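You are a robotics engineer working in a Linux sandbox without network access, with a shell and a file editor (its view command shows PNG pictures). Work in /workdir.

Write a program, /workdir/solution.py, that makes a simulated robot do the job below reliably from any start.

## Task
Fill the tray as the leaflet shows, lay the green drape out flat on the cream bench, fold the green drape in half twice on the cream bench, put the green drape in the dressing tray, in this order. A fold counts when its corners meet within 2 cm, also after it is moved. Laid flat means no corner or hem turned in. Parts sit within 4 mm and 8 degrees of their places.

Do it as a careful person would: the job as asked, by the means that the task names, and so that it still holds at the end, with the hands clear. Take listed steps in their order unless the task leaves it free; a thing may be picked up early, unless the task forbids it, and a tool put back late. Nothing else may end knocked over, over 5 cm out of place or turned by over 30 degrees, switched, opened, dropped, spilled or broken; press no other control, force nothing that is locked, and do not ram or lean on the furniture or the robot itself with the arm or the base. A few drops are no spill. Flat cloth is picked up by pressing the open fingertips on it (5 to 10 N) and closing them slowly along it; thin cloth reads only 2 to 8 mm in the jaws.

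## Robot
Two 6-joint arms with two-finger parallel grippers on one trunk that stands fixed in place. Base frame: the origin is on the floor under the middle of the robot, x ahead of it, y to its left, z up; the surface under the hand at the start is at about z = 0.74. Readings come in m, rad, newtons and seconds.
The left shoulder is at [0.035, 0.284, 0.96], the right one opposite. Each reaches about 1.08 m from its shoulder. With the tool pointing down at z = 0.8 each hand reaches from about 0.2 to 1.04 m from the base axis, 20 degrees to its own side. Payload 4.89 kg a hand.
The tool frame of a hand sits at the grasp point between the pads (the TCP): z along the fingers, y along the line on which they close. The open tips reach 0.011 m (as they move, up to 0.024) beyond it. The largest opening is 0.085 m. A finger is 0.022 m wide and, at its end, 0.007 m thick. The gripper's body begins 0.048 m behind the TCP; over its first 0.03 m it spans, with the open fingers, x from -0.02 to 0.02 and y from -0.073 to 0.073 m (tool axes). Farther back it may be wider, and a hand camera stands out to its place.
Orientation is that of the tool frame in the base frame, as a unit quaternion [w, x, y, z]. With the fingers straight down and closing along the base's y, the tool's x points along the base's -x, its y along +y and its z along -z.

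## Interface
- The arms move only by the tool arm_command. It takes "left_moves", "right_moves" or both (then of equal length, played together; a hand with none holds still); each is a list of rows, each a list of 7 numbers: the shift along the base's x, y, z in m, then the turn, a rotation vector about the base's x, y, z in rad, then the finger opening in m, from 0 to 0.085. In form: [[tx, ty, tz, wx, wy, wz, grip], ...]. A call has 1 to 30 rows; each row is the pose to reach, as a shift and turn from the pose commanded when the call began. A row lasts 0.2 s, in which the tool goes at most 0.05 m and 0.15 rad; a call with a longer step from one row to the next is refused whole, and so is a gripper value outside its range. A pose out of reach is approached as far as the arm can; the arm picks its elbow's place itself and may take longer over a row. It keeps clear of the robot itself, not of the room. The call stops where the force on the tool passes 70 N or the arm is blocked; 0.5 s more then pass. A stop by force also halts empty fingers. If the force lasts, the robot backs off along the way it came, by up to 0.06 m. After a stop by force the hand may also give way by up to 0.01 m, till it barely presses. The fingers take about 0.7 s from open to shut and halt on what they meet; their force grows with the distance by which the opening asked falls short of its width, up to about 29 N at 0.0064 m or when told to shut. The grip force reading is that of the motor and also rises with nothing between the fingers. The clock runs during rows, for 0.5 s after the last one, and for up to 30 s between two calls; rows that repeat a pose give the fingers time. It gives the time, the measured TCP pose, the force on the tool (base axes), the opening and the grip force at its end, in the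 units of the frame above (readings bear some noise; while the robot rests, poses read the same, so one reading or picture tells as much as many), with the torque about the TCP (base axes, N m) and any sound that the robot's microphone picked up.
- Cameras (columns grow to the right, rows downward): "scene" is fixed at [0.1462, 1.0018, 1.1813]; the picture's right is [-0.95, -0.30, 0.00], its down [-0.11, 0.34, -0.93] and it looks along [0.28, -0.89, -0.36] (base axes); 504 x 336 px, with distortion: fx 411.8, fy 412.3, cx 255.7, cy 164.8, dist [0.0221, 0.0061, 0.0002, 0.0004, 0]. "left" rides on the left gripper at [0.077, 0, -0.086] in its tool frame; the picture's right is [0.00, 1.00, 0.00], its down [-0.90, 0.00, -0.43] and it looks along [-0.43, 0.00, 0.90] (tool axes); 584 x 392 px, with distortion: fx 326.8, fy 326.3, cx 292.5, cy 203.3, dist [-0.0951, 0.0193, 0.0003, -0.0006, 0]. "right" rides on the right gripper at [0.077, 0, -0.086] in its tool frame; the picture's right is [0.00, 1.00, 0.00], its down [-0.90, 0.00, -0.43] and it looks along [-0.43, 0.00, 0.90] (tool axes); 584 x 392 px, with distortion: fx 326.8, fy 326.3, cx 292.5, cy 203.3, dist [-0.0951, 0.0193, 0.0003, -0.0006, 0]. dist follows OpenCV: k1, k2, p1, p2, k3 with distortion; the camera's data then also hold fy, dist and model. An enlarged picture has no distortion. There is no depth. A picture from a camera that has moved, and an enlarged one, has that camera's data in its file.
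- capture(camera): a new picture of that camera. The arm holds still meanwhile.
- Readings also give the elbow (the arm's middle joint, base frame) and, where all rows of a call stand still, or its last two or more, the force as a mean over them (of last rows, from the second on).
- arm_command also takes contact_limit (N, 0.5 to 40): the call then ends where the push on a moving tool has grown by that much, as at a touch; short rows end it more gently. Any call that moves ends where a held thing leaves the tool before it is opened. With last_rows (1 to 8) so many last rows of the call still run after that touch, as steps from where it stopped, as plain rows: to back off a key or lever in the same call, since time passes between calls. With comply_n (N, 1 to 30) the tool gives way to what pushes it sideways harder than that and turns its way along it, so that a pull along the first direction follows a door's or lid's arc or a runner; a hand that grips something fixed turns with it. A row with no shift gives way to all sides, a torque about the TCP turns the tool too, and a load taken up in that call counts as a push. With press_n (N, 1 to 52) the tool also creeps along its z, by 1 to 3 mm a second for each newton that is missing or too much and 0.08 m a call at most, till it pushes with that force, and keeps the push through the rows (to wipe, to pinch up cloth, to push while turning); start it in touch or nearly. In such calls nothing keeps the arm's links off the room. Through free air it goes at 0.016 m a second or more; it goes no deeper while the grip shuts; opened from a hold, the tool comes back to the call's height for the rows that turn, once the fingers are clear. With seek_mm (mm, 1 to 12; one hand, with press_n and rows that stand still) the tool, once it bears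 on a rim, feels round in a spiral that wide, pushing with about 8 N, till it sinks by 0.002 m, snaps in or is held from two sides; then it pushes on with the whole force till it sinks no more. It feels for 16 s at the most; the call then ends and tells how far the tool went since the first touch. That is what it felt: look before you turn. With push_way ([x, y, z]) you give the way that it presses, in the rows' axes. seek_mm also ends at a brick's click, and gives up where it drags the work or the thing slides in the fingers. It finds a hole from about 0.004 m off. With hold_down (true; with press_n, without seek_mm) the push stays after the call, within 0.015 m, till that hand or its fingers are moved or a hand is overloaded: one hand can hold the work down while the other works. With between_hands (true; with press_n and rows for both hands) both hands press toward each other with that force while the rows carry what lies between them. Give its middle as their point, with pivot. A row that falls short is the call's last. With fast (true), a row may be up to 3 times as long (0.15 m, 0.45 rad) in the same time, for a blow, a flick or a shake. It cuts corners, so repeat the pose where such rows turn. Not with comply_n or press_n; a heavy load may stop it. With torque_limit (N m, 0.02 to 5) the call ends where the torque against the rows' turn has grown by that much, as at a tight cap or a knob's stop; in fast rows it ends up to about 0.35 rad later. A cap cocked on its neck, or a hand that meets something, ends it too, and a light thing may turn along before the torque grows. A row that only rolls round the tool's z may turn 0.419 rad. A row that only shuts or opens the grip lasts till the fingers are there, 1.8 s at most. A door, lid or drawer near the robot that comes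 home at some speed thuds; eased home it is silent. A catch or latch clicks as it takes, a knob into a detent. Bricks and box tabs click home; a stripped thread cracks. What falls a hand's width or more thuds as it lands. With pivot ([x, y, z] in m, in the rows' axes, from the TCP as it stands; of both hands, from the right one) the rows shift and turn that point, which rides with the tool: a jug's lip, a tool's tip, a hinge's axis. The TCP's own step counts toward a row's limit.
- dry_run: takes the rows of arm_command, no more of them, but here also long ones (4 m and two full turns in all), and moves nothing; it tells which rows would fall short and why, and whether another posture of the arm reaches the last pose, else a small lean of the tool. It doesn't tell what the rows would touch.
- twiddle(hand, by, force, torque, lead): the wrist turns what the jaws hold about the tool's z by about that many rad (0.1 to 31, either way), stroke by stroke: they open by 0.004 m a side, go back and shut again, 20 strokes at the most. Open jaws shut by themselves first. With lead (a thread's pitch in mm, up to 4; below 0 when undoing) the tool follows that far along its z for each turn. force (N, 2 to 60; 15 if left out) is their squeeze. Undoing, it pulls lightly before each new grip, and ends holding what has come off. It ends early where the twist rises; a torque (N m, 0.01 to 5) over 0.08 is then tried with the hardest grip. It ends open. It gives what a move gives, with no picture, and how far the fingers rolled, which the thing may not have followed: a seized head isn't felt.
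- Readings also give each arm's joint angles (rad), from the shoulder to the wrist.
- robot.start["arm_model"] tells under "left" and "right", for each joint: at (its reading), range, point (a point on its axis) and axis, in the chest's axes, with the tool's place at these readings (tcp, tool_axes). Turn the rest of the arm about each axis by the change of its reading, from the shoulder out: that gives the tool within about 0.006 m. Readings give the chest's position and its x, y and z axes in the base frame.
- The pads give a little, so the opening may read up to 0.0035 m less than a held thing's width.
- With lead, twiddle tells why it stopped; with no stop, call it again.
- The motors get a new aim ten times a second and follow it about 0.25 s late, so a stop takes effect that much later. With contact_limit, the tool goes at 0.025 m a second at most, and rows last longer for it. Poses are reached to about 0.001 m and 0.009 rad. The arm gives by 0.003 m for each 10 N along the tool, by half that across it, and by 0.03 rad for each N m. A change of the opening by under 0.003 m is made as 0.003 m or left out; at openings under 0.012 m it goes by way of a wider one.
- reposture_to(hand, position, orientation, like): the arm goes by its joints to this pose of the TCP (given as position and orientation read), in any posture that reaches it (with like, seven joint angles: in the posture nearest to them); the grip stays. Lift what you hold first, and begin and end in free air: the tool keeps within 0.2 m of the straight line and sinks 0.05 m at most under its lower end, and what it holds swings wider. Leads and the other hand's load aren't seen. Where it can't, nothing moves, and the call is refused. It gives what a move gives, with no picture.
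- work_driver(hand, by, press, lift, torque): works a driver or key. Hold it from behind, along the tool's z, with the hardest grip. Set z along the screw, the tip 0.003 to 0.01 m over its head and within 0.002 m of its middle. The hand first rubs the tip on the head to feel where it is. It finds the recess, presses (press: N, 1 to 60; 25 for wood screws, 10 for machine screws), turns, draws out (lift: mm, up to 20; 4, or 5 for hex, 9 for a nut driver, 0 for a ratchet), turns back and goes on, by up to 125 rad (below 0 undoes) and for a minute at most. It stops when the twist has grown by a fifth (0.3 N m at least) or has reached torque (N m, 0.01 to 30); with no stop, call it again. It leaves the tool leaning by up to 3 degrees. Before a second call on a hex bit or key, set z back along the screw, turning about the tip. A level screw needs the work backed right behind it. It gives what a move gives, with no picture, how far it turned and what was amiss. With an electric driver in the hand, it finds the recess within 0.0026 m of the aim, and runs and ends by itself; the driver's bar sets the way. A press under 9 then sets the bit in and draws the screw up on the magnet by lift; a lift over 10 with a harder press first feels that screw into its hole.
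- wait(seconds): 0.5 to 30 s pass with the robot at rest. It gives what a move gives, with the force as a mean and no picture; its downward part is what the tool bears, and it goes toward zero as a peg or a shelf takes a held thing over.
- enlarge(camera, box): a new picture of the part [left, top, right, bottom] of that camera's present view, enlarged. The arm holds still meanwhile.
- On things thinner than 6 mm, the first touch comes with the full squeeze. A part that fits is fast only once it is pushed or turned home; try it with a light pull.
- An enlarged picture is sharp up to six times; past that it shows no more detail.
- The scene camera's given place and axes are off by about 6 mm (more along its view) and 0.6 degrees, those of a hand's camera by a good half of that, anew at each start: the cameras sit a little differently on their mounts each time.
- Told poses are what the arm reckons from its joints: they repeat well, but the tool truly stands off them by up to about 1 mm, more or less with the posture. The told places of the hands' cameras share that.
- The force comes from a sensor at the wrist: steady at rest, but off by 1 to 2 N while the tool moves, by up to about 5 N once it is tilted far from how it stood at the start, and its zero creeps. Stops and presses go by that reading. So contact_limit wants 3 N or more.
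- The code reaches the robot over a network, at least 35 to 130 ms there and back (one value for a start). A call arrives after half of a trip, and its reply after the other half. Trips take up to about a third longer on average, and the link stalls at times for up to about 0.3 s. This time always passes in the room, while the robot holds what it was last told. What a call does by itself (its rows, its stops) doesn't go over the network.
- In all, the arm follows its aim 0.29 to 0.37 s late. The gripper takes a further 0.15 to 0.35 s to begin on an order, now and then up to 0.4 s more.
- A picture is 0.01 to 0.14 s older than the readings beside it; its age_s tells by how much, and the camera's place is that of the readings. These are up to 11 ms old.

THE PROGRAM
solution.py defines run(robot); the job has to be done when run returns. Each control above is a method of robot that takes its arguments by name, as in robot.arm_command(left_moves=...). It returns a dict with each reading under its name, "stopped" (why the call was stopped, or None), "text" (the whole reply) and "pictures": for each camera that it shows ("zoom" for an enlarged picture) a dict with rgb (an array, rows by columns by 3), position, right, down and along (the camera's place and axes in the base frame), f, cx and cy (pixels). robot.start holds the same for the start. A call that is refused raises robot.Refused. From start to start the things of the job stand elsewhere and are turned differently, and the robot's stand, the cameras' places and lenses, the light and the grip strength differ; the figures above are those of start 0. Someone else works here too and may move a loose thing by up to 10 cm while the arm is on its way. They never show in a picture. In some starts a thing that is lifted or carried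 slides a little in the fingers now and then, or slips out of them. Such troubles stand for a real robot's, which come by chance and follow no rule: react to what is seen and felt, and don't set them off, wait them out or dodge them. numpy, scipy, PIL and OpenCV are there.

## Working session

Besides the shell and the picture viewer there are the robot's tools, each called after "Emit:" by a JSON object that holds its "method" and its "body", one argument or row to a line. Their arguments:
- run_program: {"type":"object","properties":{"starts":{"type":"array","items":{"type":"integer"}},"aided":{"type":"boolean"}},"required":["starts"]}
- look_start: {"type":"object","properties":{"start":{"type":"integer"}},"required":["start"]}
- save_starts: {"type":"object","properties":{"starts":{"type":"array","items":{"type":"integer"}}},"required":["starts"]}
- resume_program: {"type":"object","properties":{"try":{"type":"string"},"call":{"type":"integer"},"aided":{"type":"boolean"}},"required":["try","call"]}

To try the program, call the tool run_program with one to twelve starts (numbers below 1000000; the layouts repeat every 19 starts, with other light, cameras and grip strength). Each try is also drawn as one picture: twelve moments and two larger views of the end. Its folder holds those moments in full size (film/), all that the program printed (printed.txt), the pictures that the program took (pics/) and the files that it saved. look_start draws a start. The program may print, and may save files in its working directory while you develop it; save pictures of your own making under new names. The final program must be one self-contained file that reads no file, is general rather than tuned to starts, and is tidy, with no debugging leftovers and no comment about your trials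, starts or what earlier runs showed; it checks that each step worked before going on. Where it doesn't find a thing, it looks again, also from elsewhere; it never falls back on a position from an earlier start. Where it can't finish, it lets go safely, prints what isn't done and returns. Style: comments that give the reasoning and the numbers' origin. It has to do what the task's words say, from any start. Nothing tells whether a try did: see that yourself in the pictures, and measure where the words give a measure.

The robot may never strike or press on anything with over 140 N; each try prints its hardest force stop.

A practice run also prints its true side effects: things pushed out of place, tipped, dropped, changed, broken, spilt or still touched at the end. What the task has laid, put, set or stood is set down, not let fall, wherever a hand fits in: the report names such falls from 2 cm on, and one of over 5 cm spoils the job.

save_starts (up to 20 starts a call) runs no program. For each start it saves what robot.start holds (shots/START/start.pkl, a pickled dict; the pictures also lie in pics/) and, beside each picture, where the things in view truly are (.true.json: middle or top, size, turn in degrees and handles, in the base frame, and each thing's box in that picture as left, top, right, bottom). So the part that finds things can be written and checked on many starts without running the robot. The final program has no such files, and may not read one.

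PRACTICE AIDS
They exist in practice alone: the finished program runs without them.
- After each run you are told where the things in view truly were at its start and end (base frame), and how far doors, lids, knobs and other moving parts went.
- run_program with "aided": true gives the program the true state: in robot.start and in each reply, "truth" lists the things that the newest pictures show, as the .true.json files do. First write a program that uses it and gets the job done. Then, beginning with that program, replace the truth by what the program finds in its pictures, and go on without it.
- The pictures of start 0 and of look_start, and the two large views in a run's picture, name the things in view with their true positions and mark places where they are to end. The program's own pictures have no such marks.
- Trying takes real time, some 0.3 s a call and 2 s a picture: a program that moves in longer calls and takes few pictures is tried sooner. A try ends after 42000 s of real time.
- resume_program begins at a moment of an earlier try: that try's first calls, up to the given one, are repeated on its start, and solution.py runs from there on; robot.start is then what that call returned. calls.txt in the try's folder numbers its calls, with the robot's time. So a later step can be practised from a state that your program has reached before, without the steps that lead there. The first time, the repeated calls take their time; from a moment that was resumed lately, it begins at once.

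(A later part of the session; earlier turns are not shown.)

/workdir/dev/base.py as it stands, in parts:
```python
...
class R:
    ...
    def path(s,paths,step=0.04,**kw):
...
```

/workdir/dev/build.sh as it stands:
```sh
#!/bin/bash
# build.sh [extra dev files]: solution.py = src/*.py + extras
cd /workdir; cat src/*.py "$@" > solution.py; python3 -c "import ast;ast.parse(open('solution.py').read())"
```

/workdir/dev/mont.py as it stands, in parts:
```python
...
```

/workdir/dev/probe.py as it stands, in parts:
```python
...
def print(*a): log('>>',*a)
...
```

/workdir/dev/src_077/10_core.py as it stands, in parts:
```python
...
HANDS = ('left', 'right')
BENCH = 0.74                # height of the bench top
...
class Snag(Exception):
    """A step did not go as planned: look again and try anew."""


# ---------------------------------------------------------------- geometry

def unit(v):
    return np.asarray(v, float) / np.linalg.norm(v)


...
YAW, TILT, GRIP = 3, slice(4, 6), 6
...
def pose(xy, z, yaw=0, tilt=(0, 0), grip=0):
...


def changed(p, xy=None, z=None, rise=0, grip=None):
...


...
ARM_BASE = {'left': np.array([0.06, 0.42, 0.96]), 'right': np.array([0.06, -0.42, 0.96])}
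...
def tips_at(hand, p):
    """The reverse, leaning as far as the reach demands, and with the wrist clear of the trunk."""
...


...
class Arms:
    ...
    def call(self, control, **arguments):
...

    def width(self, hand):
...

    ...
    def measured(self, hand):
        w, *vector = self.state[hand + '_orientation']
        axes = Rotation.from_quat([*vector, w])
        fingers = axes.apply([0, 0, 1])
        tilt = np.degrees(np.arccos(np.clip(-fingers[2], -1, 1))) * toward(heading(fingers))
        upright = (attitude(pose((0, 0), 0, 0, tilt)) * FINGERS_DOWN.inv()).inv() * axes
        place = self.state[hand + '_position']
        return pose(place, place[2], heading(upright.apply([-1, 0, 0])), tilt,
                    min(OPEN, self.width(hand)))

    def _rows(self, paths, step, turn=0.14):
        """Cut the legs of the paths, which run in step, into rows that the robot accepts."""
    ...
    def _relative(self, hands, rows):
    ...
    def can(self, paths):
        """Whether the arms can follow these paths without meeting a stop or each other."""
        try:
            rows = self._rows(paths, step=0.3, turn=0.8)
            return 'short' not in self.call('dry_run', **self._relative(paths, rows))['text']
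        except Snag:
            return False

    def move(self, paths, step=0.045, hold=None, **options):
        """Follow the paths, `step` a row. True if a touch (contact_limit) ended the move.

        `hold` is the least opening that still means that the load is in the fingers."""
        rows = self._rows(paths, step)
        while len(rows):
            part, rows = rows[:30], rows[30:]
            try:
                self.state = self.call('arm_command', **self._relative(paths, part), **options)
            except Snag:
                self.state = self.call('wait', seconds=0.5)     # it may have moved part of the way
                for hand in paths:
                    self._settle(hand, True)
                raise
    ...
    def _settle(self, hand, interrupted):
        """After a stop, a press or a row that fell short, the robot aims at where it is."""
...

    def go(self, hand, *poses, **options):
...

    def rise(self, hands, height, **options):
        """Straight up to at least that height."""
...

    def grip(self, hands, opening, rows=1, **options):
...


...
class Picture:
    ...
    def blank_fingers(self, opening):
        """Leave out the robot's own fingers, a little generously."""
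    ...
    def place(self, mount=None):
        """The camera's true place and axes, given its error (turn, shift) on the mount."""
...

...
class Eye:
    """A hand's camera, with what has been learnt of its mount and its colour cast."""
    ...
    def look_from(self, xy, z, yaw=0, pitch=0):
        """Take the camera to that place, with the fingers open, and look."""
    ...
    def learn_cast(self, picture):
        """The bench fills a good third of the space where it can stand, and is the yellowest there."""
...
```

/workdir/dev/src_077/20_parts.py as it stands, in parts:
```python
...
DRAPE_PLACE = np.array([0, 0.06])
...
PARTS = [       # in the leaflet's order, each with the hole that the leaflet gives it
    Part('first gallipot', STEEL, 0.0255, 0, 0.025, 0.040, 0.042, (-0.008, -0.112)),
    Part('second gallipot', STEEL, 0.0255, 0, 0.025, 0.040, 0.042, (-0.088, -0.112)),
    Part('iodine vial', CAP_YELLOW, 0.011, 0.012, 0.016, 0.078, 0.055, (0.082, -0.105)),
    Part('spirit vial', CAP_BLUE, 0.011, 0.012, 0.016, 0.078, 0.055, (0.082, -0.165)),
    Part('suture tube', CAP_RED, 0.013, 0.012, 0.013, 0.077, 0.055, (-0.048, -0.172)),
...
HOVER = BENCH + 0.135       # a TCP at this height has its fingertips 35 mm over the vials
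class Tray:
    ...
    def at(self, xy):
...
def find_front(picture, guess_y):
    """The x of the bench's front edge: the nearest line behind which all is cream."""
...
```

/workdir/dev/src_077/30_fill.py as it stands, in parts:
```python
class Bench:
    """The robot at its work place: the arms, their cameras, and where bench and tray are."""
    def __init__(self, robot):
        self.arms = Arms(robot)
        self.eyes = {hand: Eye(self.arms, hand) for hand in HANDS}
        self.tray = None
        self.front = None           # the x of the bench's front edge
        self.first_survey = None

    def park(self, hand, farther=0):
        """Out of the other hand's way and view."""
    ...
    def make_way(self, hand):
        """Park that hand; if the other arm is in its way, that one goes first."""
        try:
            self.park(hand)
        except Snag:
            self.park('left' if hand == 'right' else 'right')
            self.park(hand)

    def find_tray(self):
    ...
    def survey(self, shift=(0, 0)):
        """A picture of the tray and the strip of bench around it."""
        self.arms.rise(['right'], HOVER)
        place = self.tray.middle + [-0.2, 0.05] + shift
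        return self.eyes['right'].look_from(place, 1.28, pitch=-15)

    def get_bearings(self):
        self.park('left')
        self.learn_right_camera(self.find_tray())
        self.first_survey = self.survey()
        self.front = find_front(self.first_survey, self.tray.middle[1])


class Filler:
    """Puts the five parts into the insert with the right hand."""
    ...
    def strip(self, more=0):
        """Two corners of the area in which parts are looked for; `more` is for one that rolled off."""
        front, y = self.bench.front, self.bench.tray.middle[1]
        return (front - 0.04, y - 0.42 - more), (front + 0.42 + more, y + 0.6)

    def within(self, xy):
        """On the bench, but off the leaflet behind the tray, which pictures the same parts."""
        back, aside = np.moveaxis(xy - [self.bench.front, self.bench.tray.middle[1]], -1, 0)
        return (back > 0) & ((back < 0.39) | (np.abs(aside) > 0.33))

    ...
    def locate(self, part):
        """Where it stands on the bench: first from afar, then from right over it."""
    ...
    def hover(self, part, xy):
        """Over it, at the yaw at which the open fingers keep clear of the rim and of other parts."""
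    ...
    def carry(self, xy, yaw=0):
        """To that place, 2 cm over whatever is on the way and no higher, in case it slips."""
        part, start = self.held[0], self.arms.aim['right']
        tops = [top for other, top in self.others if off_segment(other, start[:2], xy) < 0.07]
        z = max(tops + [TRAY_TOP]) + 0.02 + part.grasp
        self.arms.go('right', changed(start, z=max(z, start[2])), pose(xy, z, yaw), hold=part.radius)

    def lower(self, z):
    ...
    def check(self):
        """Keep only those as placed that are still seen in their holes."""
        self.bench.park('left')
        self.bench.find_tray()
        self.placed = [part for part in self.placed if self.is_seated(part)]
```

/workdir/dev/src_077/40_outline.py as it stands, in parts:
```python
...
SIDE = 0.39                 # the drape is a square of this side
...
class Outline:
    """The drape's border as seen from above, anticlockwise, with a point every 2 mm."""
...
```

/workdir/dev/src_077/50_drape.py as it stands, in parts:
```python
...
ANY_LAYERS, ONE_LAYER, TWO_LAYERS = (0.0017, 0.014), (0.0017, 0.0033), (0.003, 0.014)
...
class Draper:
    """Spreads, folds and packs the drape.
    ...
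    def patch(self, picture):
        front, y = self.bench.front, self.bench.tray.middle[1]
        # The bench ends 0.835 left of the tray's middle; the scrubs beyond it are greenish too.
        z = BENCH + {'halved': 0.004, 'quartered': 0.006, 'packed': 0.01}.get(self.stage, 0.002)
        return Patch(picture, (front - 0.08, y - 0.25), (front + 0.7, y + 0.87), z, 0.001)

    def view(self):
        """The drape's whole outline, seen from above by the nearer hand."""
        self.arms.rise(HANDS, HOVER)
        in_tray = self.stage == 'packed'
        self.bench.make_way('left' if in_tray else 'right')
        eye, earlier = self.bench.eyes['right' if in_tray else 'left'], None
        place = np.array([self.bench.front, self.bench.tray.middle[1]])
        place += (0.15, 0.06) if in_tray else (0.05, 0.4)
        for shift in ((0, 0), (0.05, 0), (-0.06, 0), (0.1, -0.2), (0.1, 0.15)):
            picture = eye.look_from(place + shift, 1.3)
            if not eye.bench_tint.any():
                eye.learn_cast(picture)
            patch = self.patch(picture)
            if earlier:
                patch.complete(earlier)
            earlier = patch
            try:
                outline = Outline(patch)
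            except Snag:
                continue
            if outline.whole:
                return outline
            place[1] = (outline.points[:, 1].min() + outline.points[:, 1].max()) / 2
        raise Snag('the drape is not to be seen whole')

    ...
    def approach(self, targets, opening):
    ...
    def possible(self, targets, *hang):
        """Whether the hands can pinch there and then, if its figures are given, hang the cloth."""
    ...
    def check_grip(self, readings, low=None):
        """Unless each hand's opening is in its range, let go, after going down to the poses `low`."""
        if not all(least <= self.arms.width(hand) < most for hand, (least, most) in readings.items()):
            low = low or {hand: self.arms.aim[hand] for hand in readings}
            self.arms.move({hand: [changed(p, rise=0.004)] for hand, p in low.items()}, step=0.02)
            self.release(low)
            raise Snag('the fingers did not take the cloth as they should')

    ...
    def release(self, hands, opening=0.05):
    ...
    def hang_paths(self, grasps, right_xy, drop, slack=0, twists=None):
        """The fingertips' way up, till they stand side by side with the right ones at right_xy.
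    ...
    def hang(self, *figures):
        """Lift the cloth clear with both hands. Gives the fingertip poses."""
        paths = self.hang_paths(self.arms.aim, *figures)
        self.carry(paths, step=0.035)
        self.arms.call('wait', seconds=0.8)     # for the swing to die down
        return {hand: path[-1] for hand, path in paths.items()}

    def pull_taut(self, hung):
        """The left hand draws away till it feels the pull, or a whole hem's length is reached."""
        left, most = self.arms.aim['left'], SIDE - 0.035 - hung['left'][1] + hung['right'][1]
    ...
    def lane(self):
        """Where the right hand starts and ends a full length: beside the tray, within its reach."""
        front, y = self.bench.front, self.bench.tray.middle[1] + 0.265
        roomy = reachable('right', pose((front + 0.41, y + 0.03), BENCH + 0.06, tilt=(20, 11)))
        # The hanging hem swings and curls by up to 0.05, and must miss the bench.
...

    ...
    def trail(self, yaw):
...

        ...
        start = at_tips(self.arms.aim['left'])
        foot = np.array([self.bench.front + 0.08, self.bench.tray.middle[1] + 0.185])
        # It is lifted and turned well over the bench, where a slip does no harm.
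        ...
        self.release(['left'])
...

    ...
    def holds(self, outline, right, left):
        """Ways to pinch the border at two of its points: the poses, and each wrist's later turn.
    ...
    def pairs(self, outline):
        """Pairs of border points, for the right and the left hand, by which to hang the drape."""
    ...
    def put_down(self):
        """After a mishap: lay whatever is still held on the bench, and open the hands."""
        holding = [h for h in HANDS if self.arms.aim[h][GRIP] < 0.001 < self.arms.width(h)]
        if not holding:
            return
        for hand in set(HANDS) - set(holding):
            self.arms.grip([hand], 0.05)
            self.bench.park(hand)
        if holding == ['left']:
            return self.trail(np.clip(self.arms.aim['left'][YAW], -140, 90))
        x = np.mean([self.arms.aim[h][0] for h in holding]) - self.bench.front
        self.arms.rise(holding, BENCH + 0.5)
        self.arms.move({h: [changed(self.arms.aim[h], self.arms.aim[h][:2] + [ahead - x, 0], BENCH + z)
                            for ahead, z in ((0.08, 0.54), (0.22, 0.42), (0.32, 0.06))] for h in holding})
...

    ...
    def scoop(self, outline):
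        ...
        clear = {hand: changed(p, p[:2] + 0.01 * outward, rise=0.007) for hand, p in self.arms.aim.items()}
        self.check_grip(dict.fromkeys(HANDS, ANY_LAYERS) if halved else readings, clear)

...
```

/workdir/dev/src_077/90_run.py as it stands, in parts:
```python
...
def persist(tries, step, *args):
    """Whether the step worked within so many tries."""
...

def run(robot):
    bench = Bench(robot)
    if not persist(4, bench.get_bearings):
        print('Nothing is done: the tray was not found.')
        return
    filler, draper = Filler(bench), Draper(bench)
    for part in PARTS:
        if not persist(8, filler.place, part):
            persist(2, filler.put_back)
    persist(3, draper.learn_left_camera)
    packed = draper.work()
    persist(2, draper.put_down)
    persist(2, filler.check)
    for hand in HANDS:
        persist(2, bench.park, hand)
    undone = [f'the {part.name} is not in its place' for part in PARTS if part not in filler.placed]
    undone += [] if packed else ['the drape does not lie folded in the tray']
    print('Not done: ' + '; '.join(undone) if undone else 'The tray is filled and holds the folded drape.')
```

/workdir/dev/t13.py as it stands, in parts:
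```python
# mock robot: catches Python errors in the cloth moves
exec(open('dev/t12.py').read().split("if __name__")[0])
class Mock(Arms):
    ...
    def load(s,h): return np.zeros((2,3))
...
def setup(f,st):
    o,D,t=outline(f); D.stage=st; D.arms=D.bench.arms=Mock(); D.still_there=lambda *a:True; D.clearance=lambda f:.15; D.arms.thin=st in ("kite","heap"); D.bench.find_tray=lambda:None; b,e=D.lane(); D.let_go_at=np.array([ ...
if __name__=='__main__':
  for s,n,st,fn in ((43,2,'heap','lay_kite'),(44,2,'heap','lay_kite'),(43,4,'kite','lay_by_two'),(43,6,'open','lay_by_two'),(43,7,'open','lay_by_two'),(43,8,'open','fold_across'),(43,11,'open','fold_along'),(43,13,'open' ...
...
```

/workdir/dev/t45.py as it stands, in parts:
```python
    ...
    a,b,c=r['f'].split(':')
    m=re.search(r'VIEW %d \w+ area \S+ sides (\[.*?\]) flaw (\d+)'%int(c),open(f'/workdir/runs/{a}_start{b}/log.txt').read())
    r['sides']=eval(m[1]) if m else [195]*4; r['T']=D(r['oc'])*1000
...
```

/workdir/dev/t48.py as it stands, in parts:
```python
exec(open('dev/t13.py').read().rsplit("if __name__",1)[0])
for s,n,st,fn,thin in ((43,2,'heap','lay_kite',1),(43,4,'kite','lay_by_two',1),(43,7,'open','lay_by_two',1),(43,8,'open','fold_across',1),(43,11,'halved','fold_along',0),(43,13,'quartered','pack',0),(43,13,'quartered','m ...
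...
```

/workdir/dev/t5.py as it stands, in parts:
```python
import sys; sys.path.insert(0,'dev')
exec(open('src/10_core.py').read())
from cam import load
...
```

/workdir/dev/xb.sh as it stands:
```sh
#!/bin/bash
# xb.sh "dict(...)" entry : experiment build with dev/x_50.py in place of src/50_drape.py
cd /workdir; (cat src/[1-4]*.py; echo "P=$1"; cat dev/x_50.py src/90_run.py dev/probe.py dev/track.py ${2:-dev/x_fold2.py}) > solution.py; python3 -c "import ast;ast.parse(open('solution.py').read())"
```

View /workdir/out/m226.png

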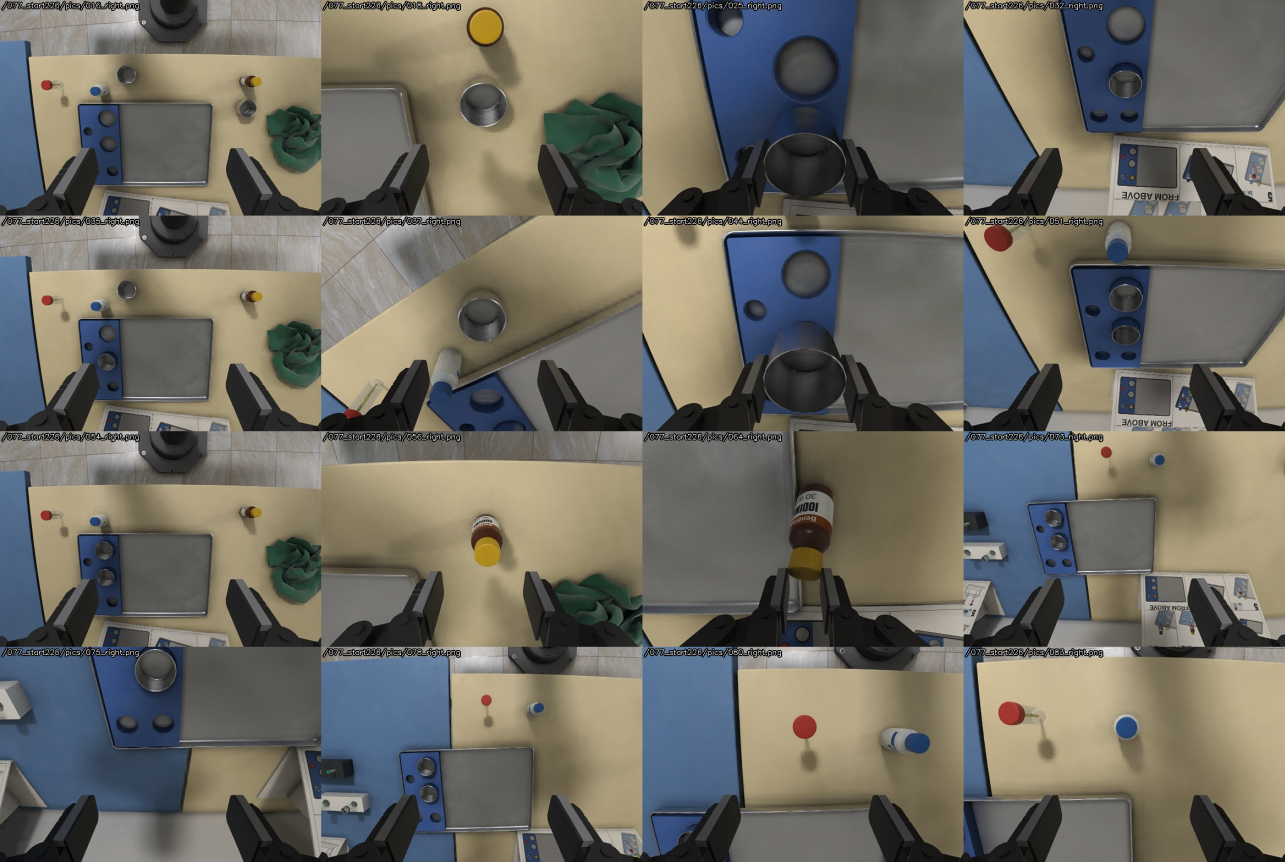

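```bash
cd /workdir && cat > dev/t49.py <<'EOF'
exec(open('dev/t13.py').read().rsplit("if __name__",1)[0])
import json,os
from PIL import Image
def shots(run):
    calls=[l.split() for l in open(f'runs/{run}/calls.txt') if l[0].isdigit()]
    caps=[int(c[0]) for c in calls if c[3] in('capture','enlarge')]
    files=sorted([f for f in glob.glob(f'runs/{run}/pics/*.json') if not os.path.basename(f).startswith('000')],key=lambda f:int(os.path.basename(f).split('_')[0]))
    assert len(caps)==len(files),(len(caps),len(files))
    return calls,list(zip(caps,files))
def picture(f,eye):
    j=json.load(open(f)); j['rgb']=np.array(Image.open(f[:-5]+'.png').convert('RGB'))
    j={k:(np.array(v) if k in('position','right','down','along') else v) for k,v in j.items()}
    p=Picture(eye,j); p.blank_fingers(.085); return p
def views(run):
    calls,S=shots(run); return [(n,f) for n,f in S if f.endswith('left.json') and abs(json.load(open(f))['position'][2]-1.3)<.004]
def draper(run,front,ty):
    b=Bench.__new__(Bench); b.arms=Mock(); b.front=front; b.tray=Tray(np.array([front+.274,ty]),0); b.home=ty; D=Draper(b); D.arms=b.arms
    eye=Eye(b.arms,'left'); eye.learn_cast(picture(views(run)[0][1],eye)); return D,eye
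if __name__=='__main__':
    print(json.load(open('runs/077_start222/pics/179_left.json')).keys())
    for s in (224,225):
        calls,S=shots(f'077_start{s}'); V=views(f'077_start{s}'); print(s,[(n,m-n) for (n,f),(m,g) in zip(V,V[1:]) if m-n<14])
    cases=[]
    for s,front,ty,n in ((222,.449,-.224,147),(228,.399,-.324,150)):
        run=f'077_start{s}'; D,eye=draper(run,front,ty); f=dict(views(run))[n]; o=Outline(D.patch(picture(f,eye))); D.stage='open'; b,e=D.lane(); D.let_go_at=np.array([e,b[1]])
        cv2.imwrite(f'out/v{s}.png',o.patch.rgb[::-1,::-1,::-1])
        for r,l in D.pairs(o):
            for T,W in D.holds(o,r,l):
                if all(p is not None for p in T.values()): print(s,{h:p[:6].round(2).tolist() for h,p in T.items()},{h:int(w) for h,w in W.items()},D.possible(T,b,SIDE,.025,W))
EOF
python3 dev/t49.py
```

```text
dict_keys(['position', 'right', 'down', 'along', 'f', 'cx', 'cy', 'fy', 'dist', 'model', 'age_s'])
224 [(104, 9), (153, 2), (704, 2), (750, 2), (1013, 2), (1061, 2), (1159, 2), (1179, 2), (1346, 2), (1374, 8), (1382, 8), (1390, 6), (1396, 5), (1438, 2), (1467, 2)]
225 [(104, 9), (136, 2), (194, 2), (316, 2), (375, 2), (422, 2), (479, 2), (607, 2), (635, 9), (644, 9), (653, 9), (662, 7), (694, 2), (749, 2), (773, 2), (877, 2), (906, 2), (954, 2)]
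222 {'right': [0.63, 0.12, 0.76, -101.55, -0.0, -0.0], 'left': [0.86, 0.06, 0.76, -76.74, 0.0, -0.0]} {'right': 101, 'left': 76} True
222 {'right': [0.63, 0.12, 0.76, -101.55, -0.0, -0.0], 'left': [0.86, 0.08, 0.76, -28.75, 0.0, -0.0]} {'right': 101, 'left': 73} True
222 {'right': [0.6, 0.13, 0.76, 70.32, 0.0, 0.0], 'left': [0.86, 0.06, 0.76, -76.74, 0.0, -0.0]} {'right': 64, 'left': 76} True
222 {'right': [0.6, 0.13, 0.76, 70.32, 0.0, 0.0], 'left': [0.86, 0.08, 0.76, -28.75, 0.0, -0.0]} {'right': 64, 'left': 73} True
222 {'right': [0.6, 0.13, 0.76, -109.68, -0.0, -0.0], 'left': [0.86, 0.06, 0.76, -76.74, 0.0, -0.0]} {'right': 64, 'left': 76} True
222 {'right': [0.6, 0.13, 0.76, -109.68, -0.0, -0.0], 'left': [0.86, 0.08, 0.76, -28.75, 0.0, -0.0]} {'right': 64, 'left': 73} True
222 {'right': [0.6, 0.13, 0.77, 70.32, 8.08, 22.6], 'left': [0.86, 0.06, 0.76, -76.74, 0.0, -0.0]} {'right': 64, 'left': 76} True
222 {'right': [0.6, 0.13, 0.77, 70.32, 8.08, 22.6], 'left': [0.86, 0.08, 0.76, -28.75, 0.0, -0.0]} {'right': 64, 'left': 73} True
222 {'right': [0.56, 0.14, 0.76, -110.72, -0.0, -0.0], 'left': [0.86, 0.06, 0.76, -76.74, 0.0, -0.0]} {'right': 110, 'left': 76} True
222 {'right': [0.56, 0.14, 0.76, -110.72, -0.0, -0.0], 'left': [0.86, 0.08, 0.76, -28.75, 0.0, -0.0]} {'right': 110, 'left': 73} True
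222 {'right': [0.55, 0.15, 0.76, 24.13, 0.0, 0.0], 'left': [0.86, 0.06, 0.76, -76.74, 0.0, -0.0]} {'right': 110, 'left': 76} True
222 {'right': [0.55, 0.15, 0.76, 24.13, 0.0, 0.0], 'left': [0.86, 0.08, 0.76, -28.75, 0.0, -0.0]} {'right': 110, 'left': 73} True
222 {'right': [0.55, 0.15, 0.76, -155.87, -0.0, -0.0], 'left': [0.86, 0.06, 0.76, -76.74, 0.0, -0.0]} {'right': 110, 'left': 76} True
222 {'right': [0.55, 0.15, 0.76, -155.87, -0.0, -0.0], 'left': [0.86, 0.08, 0.76, -28.75, 0.0, -0.0]} {'right': 110, 'left': 73} True
222 {'right': [0.55, 0.16, 0.77, 24.13, 21.9, 9.81], 'left': [0.86, 0.06, 0.76, -76.74, 0.0, -0.0]} {'right': 110, 'left': 76} True
222 {'right': [0.55, 0.16, 0.77, 24.13, 21.9, 9.81], 'left': [0.86, 0.08, 0.76, -28.75, 0.0, -0.0]} {'right': 110, 'left': 73} True
228 {'right': [0.59, 0.03, 0.76, -100.46, -0.0, -0.0], 'left': [0.81, -0.04, 0.76, -120.29, -0.0, -0.0]} {'right': 100, 'left': 120} True
228 {'right': [0.59, 0.03, 0.76, -100.46, -0.0, -0.0], 'left': [0.82, -0.03, 0.76, -50.42, 0.0, -0.0]} {'right': 100, 'left': 95} True
228 {'right': [0.58, 0.04, 0.76, 32.76, 0.0, 0.0], 'left': [0.81, -0.04, 0.76, -120.29, -0.0, -0.0]} {'right': 102, 'left': 120} True
228 {'right': [0.58, 0.04, 0.76, 32.76, 0.0, 0.0], 'left': [0.82, -0.03, 0.76, -50.42, 0.0, -0.0]} {'right': 102, 'left': 95} True
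228 {'right': [0.58, 0.04, 0.76, -147.24, -0.0, -0.0], 'left': [0.81, -0.04, 0.76, -120.29, -0.0, -0.0]} {'right': 102, 'left': 120} True
228 {'right': [0.58, 0.04, 0.76, -147.24, -0.0, -0.0], 'left': [0.82, -0.03, 0.76, -50.42, 0.0, -0.0]} {'right': 102, 'left': 95} True
228 {'right': [0.58, 0.04, 0.77, 32.76, 20.18, 12.99], 'left': [0.81, -0.04, 0.76, -120.29, -0.0, -0.0]} {'right': 102, 'left': 120} True
228 {'right': [0.58, 0.04, 0.77, 32.76, 20.18, 12.99], 'left': [0.82, -0.03, 0.76, -50.42, 0.0, -0.0]} {'right': 102, 'left': 95} True[ WARN:0@1.334] global loadsave.cpp:1063 imwrite_ Unsupported depth image for selected encoder is fallbacked to CV_8U.
```

```bash
cd /workdir && cat > dev/t50.py <<'EOF'
exec(open('dev/t49.py').read().rsplit("if __name__",1)[0])
cases=[]
for s,front,ty,n in ((222,.449,-.224,147),(228,.399,-.324,150),(224,.499,-.124,1374),(225,.499,-.224,635)):
    run=f'077_start{s}'; D,eye=draper(run,front,ty); f=dict(views(run))[n]; o=Outline(D.patch(picture(f,eye))); D.stage='open'; b,e=D.lane(); D.let_go_at=np.array([e,b[1]])
    cv2.imwrite(f'out/v{s}.png',o.patch.rgb[::-1,::-1,::-1].astype(np.uint8)); C=[]
    for r,l in D.pairs(o):
        for T,W in D.holds(o,r,l):
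            if all(p is not None for p in T.values()): C.append(({h:p.round(4).tolist() for h,p in T.items()},{h:round(float(w),1) for h,w in W.items()}))
    cases.append((s,front,ty,C[:10])); print(s,len(C),C[0])
open('dev/x_short.py','w').write('CASES='+repr(cases)+'''
def run(robot):
    bench=Bench(robot); arms=bench.arms; D=Draper(bench)
    def why(): return [l[60:200] for l in arms.state['text'].split('\\n') if 'out of reach' in l]
    for s,front,ty,C in CASES:
        bench.front=front; bench.tray=Tray(np.array([front+.274,ty]),0)
        bench.park('right'); bench.park('left'); bench.eyes['left'].look_from(np.array([front+.05,ty+.4]),1.3)
        first=None; res=[]
        for T,W in C:
            T={h:changed(np.array(p),rise=.0) for h,p in T.items()}; fig=(D.lane()[0],SIDE,.025,W)
            ok=D.possible(T,*fig); txt=''
            if ok:
                A=D.approach(T,.05); H=D.hang_paths(T,*fig); P={h:A[h]+[tips_at(h,p) for p in H[h]] for h in A}
                for st in (.12,.08,.06,.045):
                    R=arms._rows(P,st,.3)[:30]; t=arms.call('dry_run',**arms._relative(P,R))['text']; txt+=' | %.3f n%d %s'%(st,len(arms._rows(P,st,.3)),t[:150] if 'short' in t else 'ok')
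                first=first or (T,fig)
            print(s,len(res),ok,txt); res.append(ok)
        if not first: continue
        T,fig=first; A=D.approach(T,.05); H=D.hang_paths(T,*fig); start=dict(arms.aim)
        try:
            print('approach'); arms.move({h:p[:2] for h,p in A.items()}); print('down'); arms.move({h:[changed(p[2],rise=.012)] for h,p in A.items()}); start=dict(arms.aim)
            print('hang'); arms.move({h:[changed(tips_at(h,p),grip=.05) for p in H[h]] for h in H},.035); print('no short')
        except Snag as e:
            print(s,e,why(),{h:arms.aim[h][:6].round(3).tolist() for h in HANDS},arms.state['left_elbow'],arms.state['right_elbow'])
            try: arms.move({h:[start[h]] for h in HANDS}); print('back ok'); arms.rise(HANDS,HOVER); print('rise ok')
            except Snag as e: print('back',e,why())
        try: bench.park('right'); print('park right ok')
        except Snag as e: print('park right',e,why()); bench.park('left')
''')
EOF
python3 dev/t50.py; python3 dev/mont.py out/m.png 2 0.5 out/v222.png out/v228.png out/v224.png out/v225.png; dev/build.sh dev/x_short.py
```

```text
222 16 ({'right': [0.6259, 0.1163, 0.763, -101.5499, -0.0, -0.0, 0.0], 'left': [0.855, 0.0631, 0.763, -76.7409, 0.0, -0.0, 0.0]}, {'right': 101.5, 'left': 76.7})
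228 8 ({'right': [0.5858, 0.0251, 0.763, -100.4557, -0.0, -0.0, 0.0], 'left': [0.8145, -0.0366, 0.763, -120.2931, -0.0, -0.0, 0.0]}, {'right': 100.5, 'left': 120.3})
224 4 ({'right': [0.6032, 0.2815, 0.763, -128.812, -0.0, -0.0, 0.0], 'left': [0.8793, 0.0982, 0.763, -75.016, 0.0, -0.0, 0.0]}, {'right': 128.8, 'left': 75.0})
225 8 ({'right': [0.7587, 0.1905, 0.7654, -68.3652, -8.1112, 20.4502, 0.0], 'left': [0.9291, 0.0278, 0.7653, -65.8631, 7.3605, -16.4263, 0.0]}, {'right': 68.4, 'left': 65.9})
```

Emit:
{"method": "run_program", "body": {
  "starts": [15],
  "aided": true
}}

```text
start 15: the program ran to its end; ended at 69 s after 115 calls; force stops 0; side effects: none; picture: runs/078_start15/film.png
truly, at the start (base frame, m): steel gallipot middle [0.661, 0.134, 0.76], turned 99.0 degrees; steel gallipot middle [0.571, 0.036, 0.76], turned -15.0 degrees; small iodine vial middle [0.643, -0.364, 0.779], turned -12.0 degrees; small spirit vial middle [0.548, -0.232, 0.779], turned -40.0 degrees; capped suture tube middle [0.521, -0.031, 0.778], turned -88.0 degrees; green drape middle [0.714, 0.385, 0.759], its own corners [[0.682, 0.391, 0.741], [0.645, 0.272, 0.741], [0.753, 0.401, 0.741], [0.783, 0.532, 0.75]], 25% lying open; cream bench top [0.873, 0.121, 0.74], turned -90.0 degrees; dressing tray top [0.773, -0.064, 0.744], turned -90.0 degrees; dressing tray middle [0.773, -0.124, 0.751], turned -90.0 degrees
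truly, at the end (base frame, m): steel gallipot middle [0.667, 0.178, 0.76], turned 83.0 degrees; steel gallipot middle [0.573, 0.033, 0.76], turned -16.0 degrees; small iodine vial middle [0.643, -0.364, 0.779], turned -12.0 degrees; small spirit vial middle [0.548, -0.232, 0.779], turned -40.0 degrees; capped suture tube middle [0.521, -0.031, 0.778], turned -88.0 degrees; green drape middle [0.714, 0.385, 0.759], its own corners [[0.682, 0.391, 0.741], [0.645, 0.272, 0.741], [0.753, 0.401, 0.741], [0.783, 0.532, 0.75]], 25% lying open; cream bench top [0.873, 0.121, 0.74], turned -90.0 degrees; dressing tray top [0.773, -0.064, 0.744], turned -90.0 degrees; dressing tray middle [0.773, -0.124, 0.751], turned -90.0 degrees
222 0 True  | 0.120 n20 left hand would fall short: row 11 (row 11: the arm would meet the other arm; short by 0.038 m and 0.105 rad; another posture of the arm reaches the l | 0.080 n22 left hand would fall short: row 13 (row 13: the arm would meet the other arm; short by 0.038 m and 0.105 rad; another posture of the arm reaches the l | 0.060 n26 left hand would fall short: row 16 (row 16: the arm would meet the other arm; short by 0.037 m and 0.105 rad; another posture of the arm reaches the l | 0.045 n36 ok
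222 1 True  | 0.120 n18 ok | 0.080 n20 ok | 0.060 n27 ok | 0.045 n36 ok
222 2 True  | 0.120 n15 ok | 0.080 n22 ok | 0.060 n26 ok | 0.045 n36 ok
222 3 True  | 0.120 n15 ok | 0.080 n22 ok | 0.060 n26 ok | 0.045 n36 ok
222 4 True  | 0.120 n17 ok | 0.080 n22 ok | 0.060 n26 ok | 0.045 n36 ok
222 5 True  | 0.120 n17 ok | 0.080 n22 ok | 0.060 n26 ok | 0.045 n36 ok
222 6 True  | 0.120 n15 ok | 0.080 n22 ok | 0.060 n26 ok | 0.045 n36 ok
222 7 True  | 0.120 n15 ok | 0.080 n22 ok | 0.060 n26 ok | 0.045 n36 ok
222 8 True  | 0.120 n21 ok | 0.080 n22 ok | 0.060 n29 ok | 0.045 n36 ok
222 9 True  | 0.120 n21 ok | 0.080 n22 ok | 0.060 n28 ok | 0.045 n36 ok
approach
down
hang
222 an arm cannot get there ['w 8 (row 8: the arm would meet the other arm; short by 0.012 m and 0.035 rad)'] {'left': [0.833, 0.074, 1.011, -74.634, 1.667, -0.838], 'right': [0.619, 0.108, 1.018, -96.475, 0.0, 0.0]} [0.3849, 0.326, 1.2178] [0.2779, -0.2679, 1.2919]
back ok
rise ok
park right ok
228 0 False 
228 1 False 
228 2 True  | 0.120 n21 ok | 0.080 n22 ok | 0.060 n26 ok | 0.045 n36 ok
228 3 True  | 0.120 n19 ok | 0.080 n22 ok | 0.060 n26 ok | 0.045 n36 ok
228 4 False 
228 5 False 
228 6 True  | 0.120 n21 ok | 0.080 n22 ok | 0.060 n26 ok | 0.045 n36 ok
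228 7 True  | 0.120 n19 ok | 0.080 n22 ok | 0.060 n26 ok | 0.045 n36 ok
approach
down
hang
no short
park right ok
224 0 False 
224 1 False 
224 2 False 
224 3 False 
225 0 False 
225 1 False 
225 2 False 
225 3 False 
225 4 False 
225 5 False 
225 6 False 
225 7 False
```

View /workdir/out/m.png

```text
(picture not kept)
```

```bash
cd /workdir; cut -c1-520 runs/078_start15/printed.txt | grep -v False
```

```text
222 0 True  | 0.120 n20 left hand would fall short: row 11 (row 11: the arm would meet the other arm; short by 0.038 m and 0.105 rad; another posture of the arm reaches the l | 0.080 n22 left hand would fall short: row 13 (row 13: the arm would meet the other arm; short by 0.038 m and 0.105 rad; another posture of the arm reaches the l | 0.060 n26 left hand would fall short: row 16 (row 16: the arm would meet the other arm; short by 0.037 m and 0.105 rad; another posture of the arm reaches the l | 0.045 n36 ok
222 1 True  | 0.120 n18 ok | 0.080 n20 ok | 0.060 n27 ok | 0.045 n36 ok
222 2 True  | 0.120 n15 ok | 0.080 n22 ok | 0.060 n26 ok | 0.045 n36 ok
222 3 True  | 0.120 n15 ok | 0.080 n22 ok | 0.060 n26 ok | 0.045 n36 ok
222 4 True  | 0.120 n17 ok | 0.080 n22 ok | 0.060 n26 ok | 0.045 n36 ok
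222 5 True  | 0.120 n17 ok | 0.080 n22 ok | 0.060 n26 ok | 0.045 n36 ok
222 6 True  | 0.120 n15 ok | 0.080 n22 ok | 0.060 n26 ok | 0.045 n36 ok
222 7 True  | 0.120 n15 ok | 0.080 n22 ok | 0.060 n26 ok | 0.045 n36 ok
222 8 True  | 0.120 n21 ok | 0.080 n22 ok | 0.060 n29 ok | 0.045 n36 ok
222 9 True  | 0.120 n21 ok | 0.080 n22 ok | 0.060 n28 ok | 0.045 n36 ok
approach
down
hang
222 an arm cannot get there ['w 8 (row 8: the arm would meet the other arm; short by 0.012 m and 0.035 rad)'] {'left': [0.833, 0.074, 1.011, -74.634, 1.667, -0.838], 'right': [0.619, 0.108, 1.018, -96.475, 0.0, 0.0]} [0.3849, 0.326, 1.2178] [0.2779, -0.2679, 1.2919]
back ok
rise ok
park right ok
228 2 True  | 0.120 n21 ok | 0.080 n22 ok | 0.060 n26 ok | 0.045 n36 ok
228 3 True  | 0.120 n19 ok | 0.080 n22 ok | 0.060 n26 ok | 0.045 n36 ok
228 6 True  | 0.120 n21 ok | 0.080 n22 ok | 0.060 n26 ok | 0.045 n36 ok
228 7 True  | 0.120 n19 ok | 0.080 n22 ok | 0.060 n26 ok | 0.045 n36 ok
approach
down
hang
no short
park right ok
```

```bash
cd /workdir && grep -n -i "shak\|flick" NOTES* | cut -c1-250; python3 - <<'EOF'
def edit(path, pairs):
    s=open(path).read()
    for a,b in pairs:
        assert s.count(a)==1,(path,s.count(a),a[:70])
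        s=s.replace(a,b)
    open(path,'w').write(s)
edit('src/10_core.py',[
('''    """A step did not go as planned: look again and try anew."""
''','''    """A step did not go as planned: look again and try anew."""


class Blocked(Snag):
    """An arm could not follow a move; the hands are back where that move began."""
'''),
('''            rows = self._rows(paths, step=0.3, turn=0.8)
            return''','''            # Only the rows' ends are tested, so they are made as short as one call allows.
            step = 0.05
            while len(rows := self._rows(paths, step, turn=4 * step)) > 30 and step < 0.5:
                step += 0.01
            return'''),
('''    def move(self, paths, step=0.045, hold=None, **options):''',
 '''    def move(self, paths, step=0.045, hold=None, retrace=True, **options):'''),
('''        rows = self._rows(paths, step)
        while len(rows):''','''        rows, passed = self._rows(paths, step), [[self.aim[hand] for hand in paths]]
        while len(rows):'''),
('''            short = re.search(r'out of reach.*?row (\\d+)', self.state['text'])
            for i, hand in enumerate(paths):
                self.aim[hand] = part[int(short[1]) - 1 if short else -1, i].copy()
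                self._settle(hand, bool(stop or short) or 'press_n' in options)
            if short:
                raise Snag('an arm cannot get there')
''','''            short = re.search(r'out of reach.*?row (\\d+)', self.state['text'])
            cut = short or re.search(r'row (\\d+)', stop or '')
            done = int(cut[1]) if cut else len(part)
            passed += list(part[:done - 1])
            for i, hand in enumerate(paths):
                self.aim[hand] = part[done - 1 if short else -1, i].copy()
                self._settle(hand, bool(stop or short) or 'press_n' in options)
            if short:
                # Arms that have met may have no way out but the one by which they came.
                if retrace:
                    self.move(dict(zip(paths, np.swapaxes(passed[::-1], 0, 1))), retrace=False)
                raise Blocked('an arm cannot get there')
'''),
('''                done = int(re.search(r'row (\\d+)', stop)[1])
                rest''','''                rest'''),
])
edit('src/30_fill.py',[
('''        self.front = None           # the x of the bench's front edge
''','''        self.front = None           # the x of the bench's front edge
        self.first_y = None         # of the tray's middle, as it was first found
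'''),
('''        """Park that hand; if the other arm is in its way, that one goes first."""
        try:
            self.park(hand)
        except Snag:
            self.park('left' if hand == 'right' else 'right')
            self.park(hand)
''','''        """Park that hand. Crossed arms come apart as each draws back toward its own shoulder."""
        try:
            self.park(hand)
        except Blocked:
            self.arms.move({h: [changed(p, p[:2] + 0.15 * unit(ARM_BASE[h][:2] - p[:2]))]
                            for h, p in self.arms.aim.items()})
            self.park(hand)

    def room_y(self):
        """The y from which the room for the drape is reckoned; it shifts only to avoid the tray."""
        return max(self.first_y, self.tray.middle[1])
'''),
('''        self.front = find_front(self.first_survey, self.tray.middle[1])''',
'''        self.first_y = self.tray.middle[1]
        self.front = find_front(self.first_survey, self.first_y)'''),
('''        front, y = self.bench.front, self.bench.tray.middle[1]
        return (front - 0.04''','''        front, y = self.bench.front, self.bench.first_y
        return (front - 0.04'''),
('''[self.bench.front, self.bench.tray.middle[1]], -1, 0)''','''[self.bench.front, self.bench.first_y], -1, 0)'''),
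('''        place = self.tray.middle + [-0.2, 0.05] + shift
        return self.eyes['right'].look_from(place, 1.28, pitch=-15)
''','''        return self.eyes['right'].look_from(self.first_place + [-0.2, 0.05] + shift, 1.28, pitch=-15)
'''),
('''        self.first_survey = self.survey()
        self.first_y = self.tray.middle[1]
        self.front = find_front(self.first_survey, self.first_y)''','''        self.first_place = self.tray.middle
        self.first_survey = self.survey()
        self.front = find_front(self.first_survey, self.first_place[1])'''),
('''        self.first_y = None         # of the tray's middle, as it was first found''','''        self.first_place = None     # of the tray's middle; the parts stand about that'''),
('''max(self.first_y, self.tray''','''max(self.first_place[1], self.tray'''),
('''self.bench.front, self.bench.first_y
''','''self.bench.front, self.bench.first_place[1]
'''),
('''self.bench.first_y], -1, 0)''','''self.bench.first_place[1]], -1, 0)'''),
('''        self.arms.go('right', changed(start, z=max(z, start[2])), pose(xy, z, yaw), hold=part.radius)
''','''        if self.arms.width('right') < 2 * part.radius - 0.004:
            z += 0.04       # a vial that has slid hangs by its cap, that much lower
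        self.arms.go('right', changed(start, z=max(z, start[2])), pose(xy, z, yaw),
                     hold=self.arms.width('right') - 0.004)
'''),
])
edit('src/50_drape.py',[
('''        front, y = self.bench.front, self.bench.tray.middle[1]
        # The bench ends 0.835 left of the tray's middle; the scrubs beyond it are greenish too.
''','''        front, y = self.bench.front, self.bench.tray.middle[1]
        # The bench ends 0.835 left of the tray's first place; the scrubs beyond it are greenish too.
        end = self.bench.first_place[1] + 0.87
'''),
('''(front + 0.7, y + 0.87), z, 0.001)''','''(front + 0.7, end), z, 0.001)'''),
('''        place = np.array([self.bench.front, self.bench.tray.middle[1]])
        place += (0.15, 0.06) if in_tray else (0.05, 0.4)
''','''        place = (self.bench.tray.at(DRAPE_PLACE) - [0.125, 0] if in_tray
                 else np.array([self.bench.front + 0.05, self.bench.room_y() + 0.4]))
'''),
('''self.bench.front, self.bench.tray.middle[1] + 0.265''','''self.bench.front, self.bench.room_y() + 0.265'''),
('''self.bench.tray.middle[1] + 0.185])''','''self.bench.room_y() + 0.185])'''),
('''        if not all(least <= self.arms.width(hand) < most for hand, (least, most) in readings.items()):
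''','''        read = {hand: self.arms.width(hand) for hand in readings}
        if not all(least <= read[hand] < most for hand, (least, most) in readings.items()):
'''),
('''            raise Snag('the fingers did not take the cloth as they should')''',
 '''            raise Snag('no sound grip: ' + ', '.join(f'{hand} {read[hand]:.4f}' for hand in read))'''),
('''        self.carry(paths, step=0.035)
        self.arms.call''','''        try:
            self.carry(paths, step=0.035)
        except Blocked:
            self.release(HANDS)
            raise
        self.arms.call'''),
('''        holding = [h for h in HANDS if self.arms.aim[h][GRIP] < 0.001 < self.arms.width(h)]
        if not holding:
            return
        for hand in set(HANDS) - set(holding):
''','''        holding = [h for h in HANDS if self.arms.aim[h][GRIP] < 0.001 < self.arms.width(h)]
        try:
            if holding:
                self.lay_anywhere(holding)
        except Blocked:
            self.arms.grip(holding[-1:], 0.05)      # that arm is then free to get out of the way
            raise

    def lay_anywhere(self, holding):
        for hand in set(HANDS) - set(holding):
'''),
('''            self.arms.grip([hand], 0.05)
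            self.bench.park(hand)''','''            self.arms.grip([hand], 0.05)
            self.bench.make_way(hand)'''),
('''        self.check_grip(dict.fromkeys(HANDS, ANY_LAYERS) if halved else readings, clear)''',
'''        # The last try takes what it gets: the packet is measured again in the tray.
        self.check_grip(dict.fromkeys(HANDS, ANY_LAYERS) if halved or self.misses > 2 else readings, clear)'''),
])
edit('src/90_run.py',[
('''    persist(2, draper.put_down)''','''    persist(3, draper.put_down)'''),
('''persist(2, bench.park, hand)''','''persist(2, bench.make_way, hand)'''),
])
s=open('src/30_fill.py').read().replace('''as placed that are still seen in their holes."""
        self.bench.park('left')''','''as placed that are still seen in their holes."""
        self.bench.make_way('left')'''); open('src/30_fill.py','w').write(s)
EOF
sed -n '/def can(self/,/def go(self/p' src/10_core.py; grep -n "tray.middle" src/*.py | cut -c1-150
sed -i 's/b.tray=Tray(d\[.tray.\],0);/b.tray=Tray(d["tray"],0); b.first_place=b.tray.middle;/' dev/t12.py; sed -i 's/b.home=ty/b.first_place=b.tray.middle/' dev/t49.py; python3 dev/t48.py | cut -c1-120
```

```text
    def can(self, paths):
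        """Whether the arms can follow these paths without meeting a stop or each other."""
        try:
            # Only the rows' ends are tested, so they are made as short as one call allows.
            step = 0.05
            while len(rows := self._rows(paths, step, turn=4 * step)) > 30 and step < 0.5:
                step += 0.01
            return 'short' not in self.call('dry_run', **self._relative(paths, rows))['text']
        except Snag:
            return False

    def move(self, paths, step=0.045, hold=None, retrace=True, **options):
        """Follow the paths, `step` a row. True if a touch (contact_limit) ended the move.

        `hold` is the least opening that still means that the load is in the fingers."""
        rows, passed = self._rows(paths, step), [[self.aim[hand] for hand in paths]]
        while len(rows):
            part, rows = rows[:30], rows[30:]
            try:
                self.state = self.call('arm_command', **self._relative(paths, part), **options)
            except Snag:
                self.state = self.call('wait', seconds=0.5)     # it may have moved part of the way
                for hand in paths:
                    self._settle(hand, True)
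                raise
            stop = self.state['stopped']
            short = re.search(r'out of reach.*?row (\d+)', self.state['text'])
            cut = short or re.search(r'row (\d+)', stop or '')
            done = int(cut[1]) if cut else len(part)
            passed += list(part[:done - 1])
            for i, hand in enumerate(paths):
                self.aim[hand] = part[done - 1 if short else -1, i].copy()
                self._settle(hand, bool(stop or short) or 'press_n' in options)
            if short:
                # Arms that have met may have no way out but the one by which they came.
                if retrace:
                    self.move(dict(zip(paths, np.swapaxes(passed[::-1], 0, 1))), retrace=False)
                raise Blocked('an arm cannot get there')
            if hold is not None and min(map(self.width, paths)) < hold:
                raise Snag('the load slipped out of the fingers')
            if stop and 'left the tool' in stop:
                # Cloth that settles in the jaws is taken for a lost load: carry on from there.
                rest = np.concatenate([part[min(done, len(part) - 1):], rows])
                rows = self._rows({h: rest[:, i] for i, h in enumerate(paths)}, 0.045)
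            elif stop and 'contact_limit' in options and re.search('as was asked|its limit', stop):
                return True
            elif stop and 'seek_mm' not in options:
                raise Snag('the arm was stopped: ' + stop)
        return False

    def _settle(self, hand, interrupted):
        """After a stop, a press or a row that fell short, the robot aims at where it is."""
        aim, real = self.aim[hand], self.measured(hand)
        if interrupted or distance(aim[:3], real[:3]) > 0.0015:
            aim[:3] = real[:3]
        if (attitude(aim) * attitude(real).inv()).magnitude() > 0.012:
            aim[:GRIP] = real[:GRIP]

    def go(self, hand, *poses, **options):
src/30_fill.py:18:        side, y = (1, 0.55) if hand == 'left' else (-1, self.tray.middle[1] - 0.12)
src/30_fill.py:36:        return max(self.first_place[1], self.tray.middle[1])
src/30_fill.py:81:        self.first_place = self.tray.middle
src/30_fill.py:270:        self.bench.tray.middle = self.bench.tray.middle + hole - self.bench.tray.at(part.hole)
src/50_drape.py:34:        front, y = self.bench.front, self.bench.tray.middle[1]
src/50_drape.py:149:        inside = tray.gap(xy) < -0.02 and xy[1] > tray.middle[1] - 0.045       # clear of the parts
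43 2 heap it lies 24% open | lay_kite None kite 113
43 4 kite it lies 51% open | lay_by_two True open 149
43 7 open None | lay_by_two True open 121
43 8 open None | fold_across None halved 82
43 11 halved its edges are not even | fold_along None quartered 114
43 13 quartered its edges are not even | pack None packed 84
43 13 quartered its edges are not even | mend None quartered 84
43 11 halved its edges are not even | mend None halved 87
its edges are not even [0.217 0.196 0.199 0.206]
{'left': array([0.5  , 0.55 , 1.05 , 0.   , 0.   , 0.   , 0.085]), 'right': array([ 0.5 , -0.3 ,  1.05,  0.  ,  0.  ,  0
```

```bash
cd /workdir && cat > dev/t51.py <<'EOF'
exec(open('dev/t13.py').read().rsplit("if __name__",1)[0])
import re,random
random.seed(1); V=[]
for r in sorted(glob.glob('runs/071_start*')):
    L=re.findall(r'VIEW (\d+) (\w+) area (\S+)',open(r+'/log.txt').read())
    for (n,st,a),(m,nx,_) in zip(L,L[1:]):
        fn={('open','halved'):'fold_across',('halved','quartered'):'fold_along',('kite','open'):'lay_by_two',('open','open'):'lay_by_two'}.get((st,nx))
        if fn: V.append((f'{r}/top{int(n):02d}.pkl',st,fn))
random.shuffle(V); cnt={}; cases=[]
for f,st,fn in V:
    cnt[st,fn]=cnt.get((st,fn),0)+1
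    if cnt[st,fn]>(10 if fn=='lay_by_two' else 7): continue
    o,D=setup(f,st); C=[]; D.spread=lambda o:None
    def can(paths): C.append({h:np.round(p,4).tolist() for h,p in paths.items()}); return False
    D.arms.can=can; getattr(D,fn)(o); cases.append((st+' '+fn,D.bench.front,float(D.bench.tray.middle[1]),C[:6]))
cases.sort(key=lambda c:c[0]); print(len(cases))
open('dev/x_short2.py','w').write(open('dev/x_short.py').read().split('\n')[0]+'\nDRY='+repr(cases)+'''
def run(robot):
    bench=Bench(robot); arms=bench.arms; D=Draper(bench); F=Filler(bench); bench.get_bearings()
    F.place(PARTS[0]); F.place(PARTS[1])
    part=PARTS[2]; xy=F.locate(part); hv=F.hover(part,xy); arms.go('right',hv,changed(hv,z=BENCH+part.grasp+.036)); arms.grip(['right'],0)
    F.held=part,changed(arms.aim['right'],z=BENCH+part.grasp); F.tried.append(part); print('cap',arms.width('right'))
    arms.go('right',changed(arms.aim['right'],rise=.006),changed(arms.aim['right'],xy+[0,-.02],rise=.006)); print(persist(3,F.place,part)); print(persist(3,F.place,PARTS[3]),persist(3,F.place,PARTS[4]))
    bench.park('right'); bench.eyes['left'].look_from(np.array([.55,.2]),1.3)
    for name,front,ty,C in DRY:
        C=[{h:np.array(p) for h,p in c.items()} for c in C]
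        def coarse(P):
            try: return 'short' not in arms.call('dry_run',**arms._relative(P,arms._rows(P,.3,.8)))['text']
            except Snag: return False
        a=next((i for i,P in enumerate(C) if coarse(P)),None); b=next((i for i,P in enumerate(C) if arms.can(P)),None)
        print(name,a,b,'' if a==b else 'DIFF')
    for k,(s,i,dy,dx) in enumerate(((0,0,0,0),(0,0,0,0),(1,2,.02,.02),(1,2,.035,0))):
        _,front,ty,C=CASES[s]; T,W=C[i]; T={h:changed(np.array(p),rise=.012) for h,p in T.items()}; T['right'][:2]+=[dx,dy]
        bench.park('right'); bench.eyes['left'].look_from(np.array([front+.05,ty+.4]),1.3)
        A=D.approach(T,.05); H=D.hang_paths(T,np.array([front-.07,ty+.295]),SIDE,.025,W)
        try:
            arms.move({h:p[:2] for h,p in A.items()}); arms.move({h:p[2:] for h,p in A.items()}); print(k,'down')
            arms.move({h:[changed(tips_at(h,p),grip=.05) for p in H[h]] for h in H},.035,retrace=k!=1); print('no short')
        except Blocked as e: print(k,e,{h:arms.aim[h][:4].round(3).tolist() for h in HANDS})
        print('way',persist(2,lambda:(arms.rise(HANDS,HOVER),bench.make_way('right'))))
''')
EOF
python3 dev/t51.py; dev/build.sh dev/x_short2.py
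```

```text
34
```

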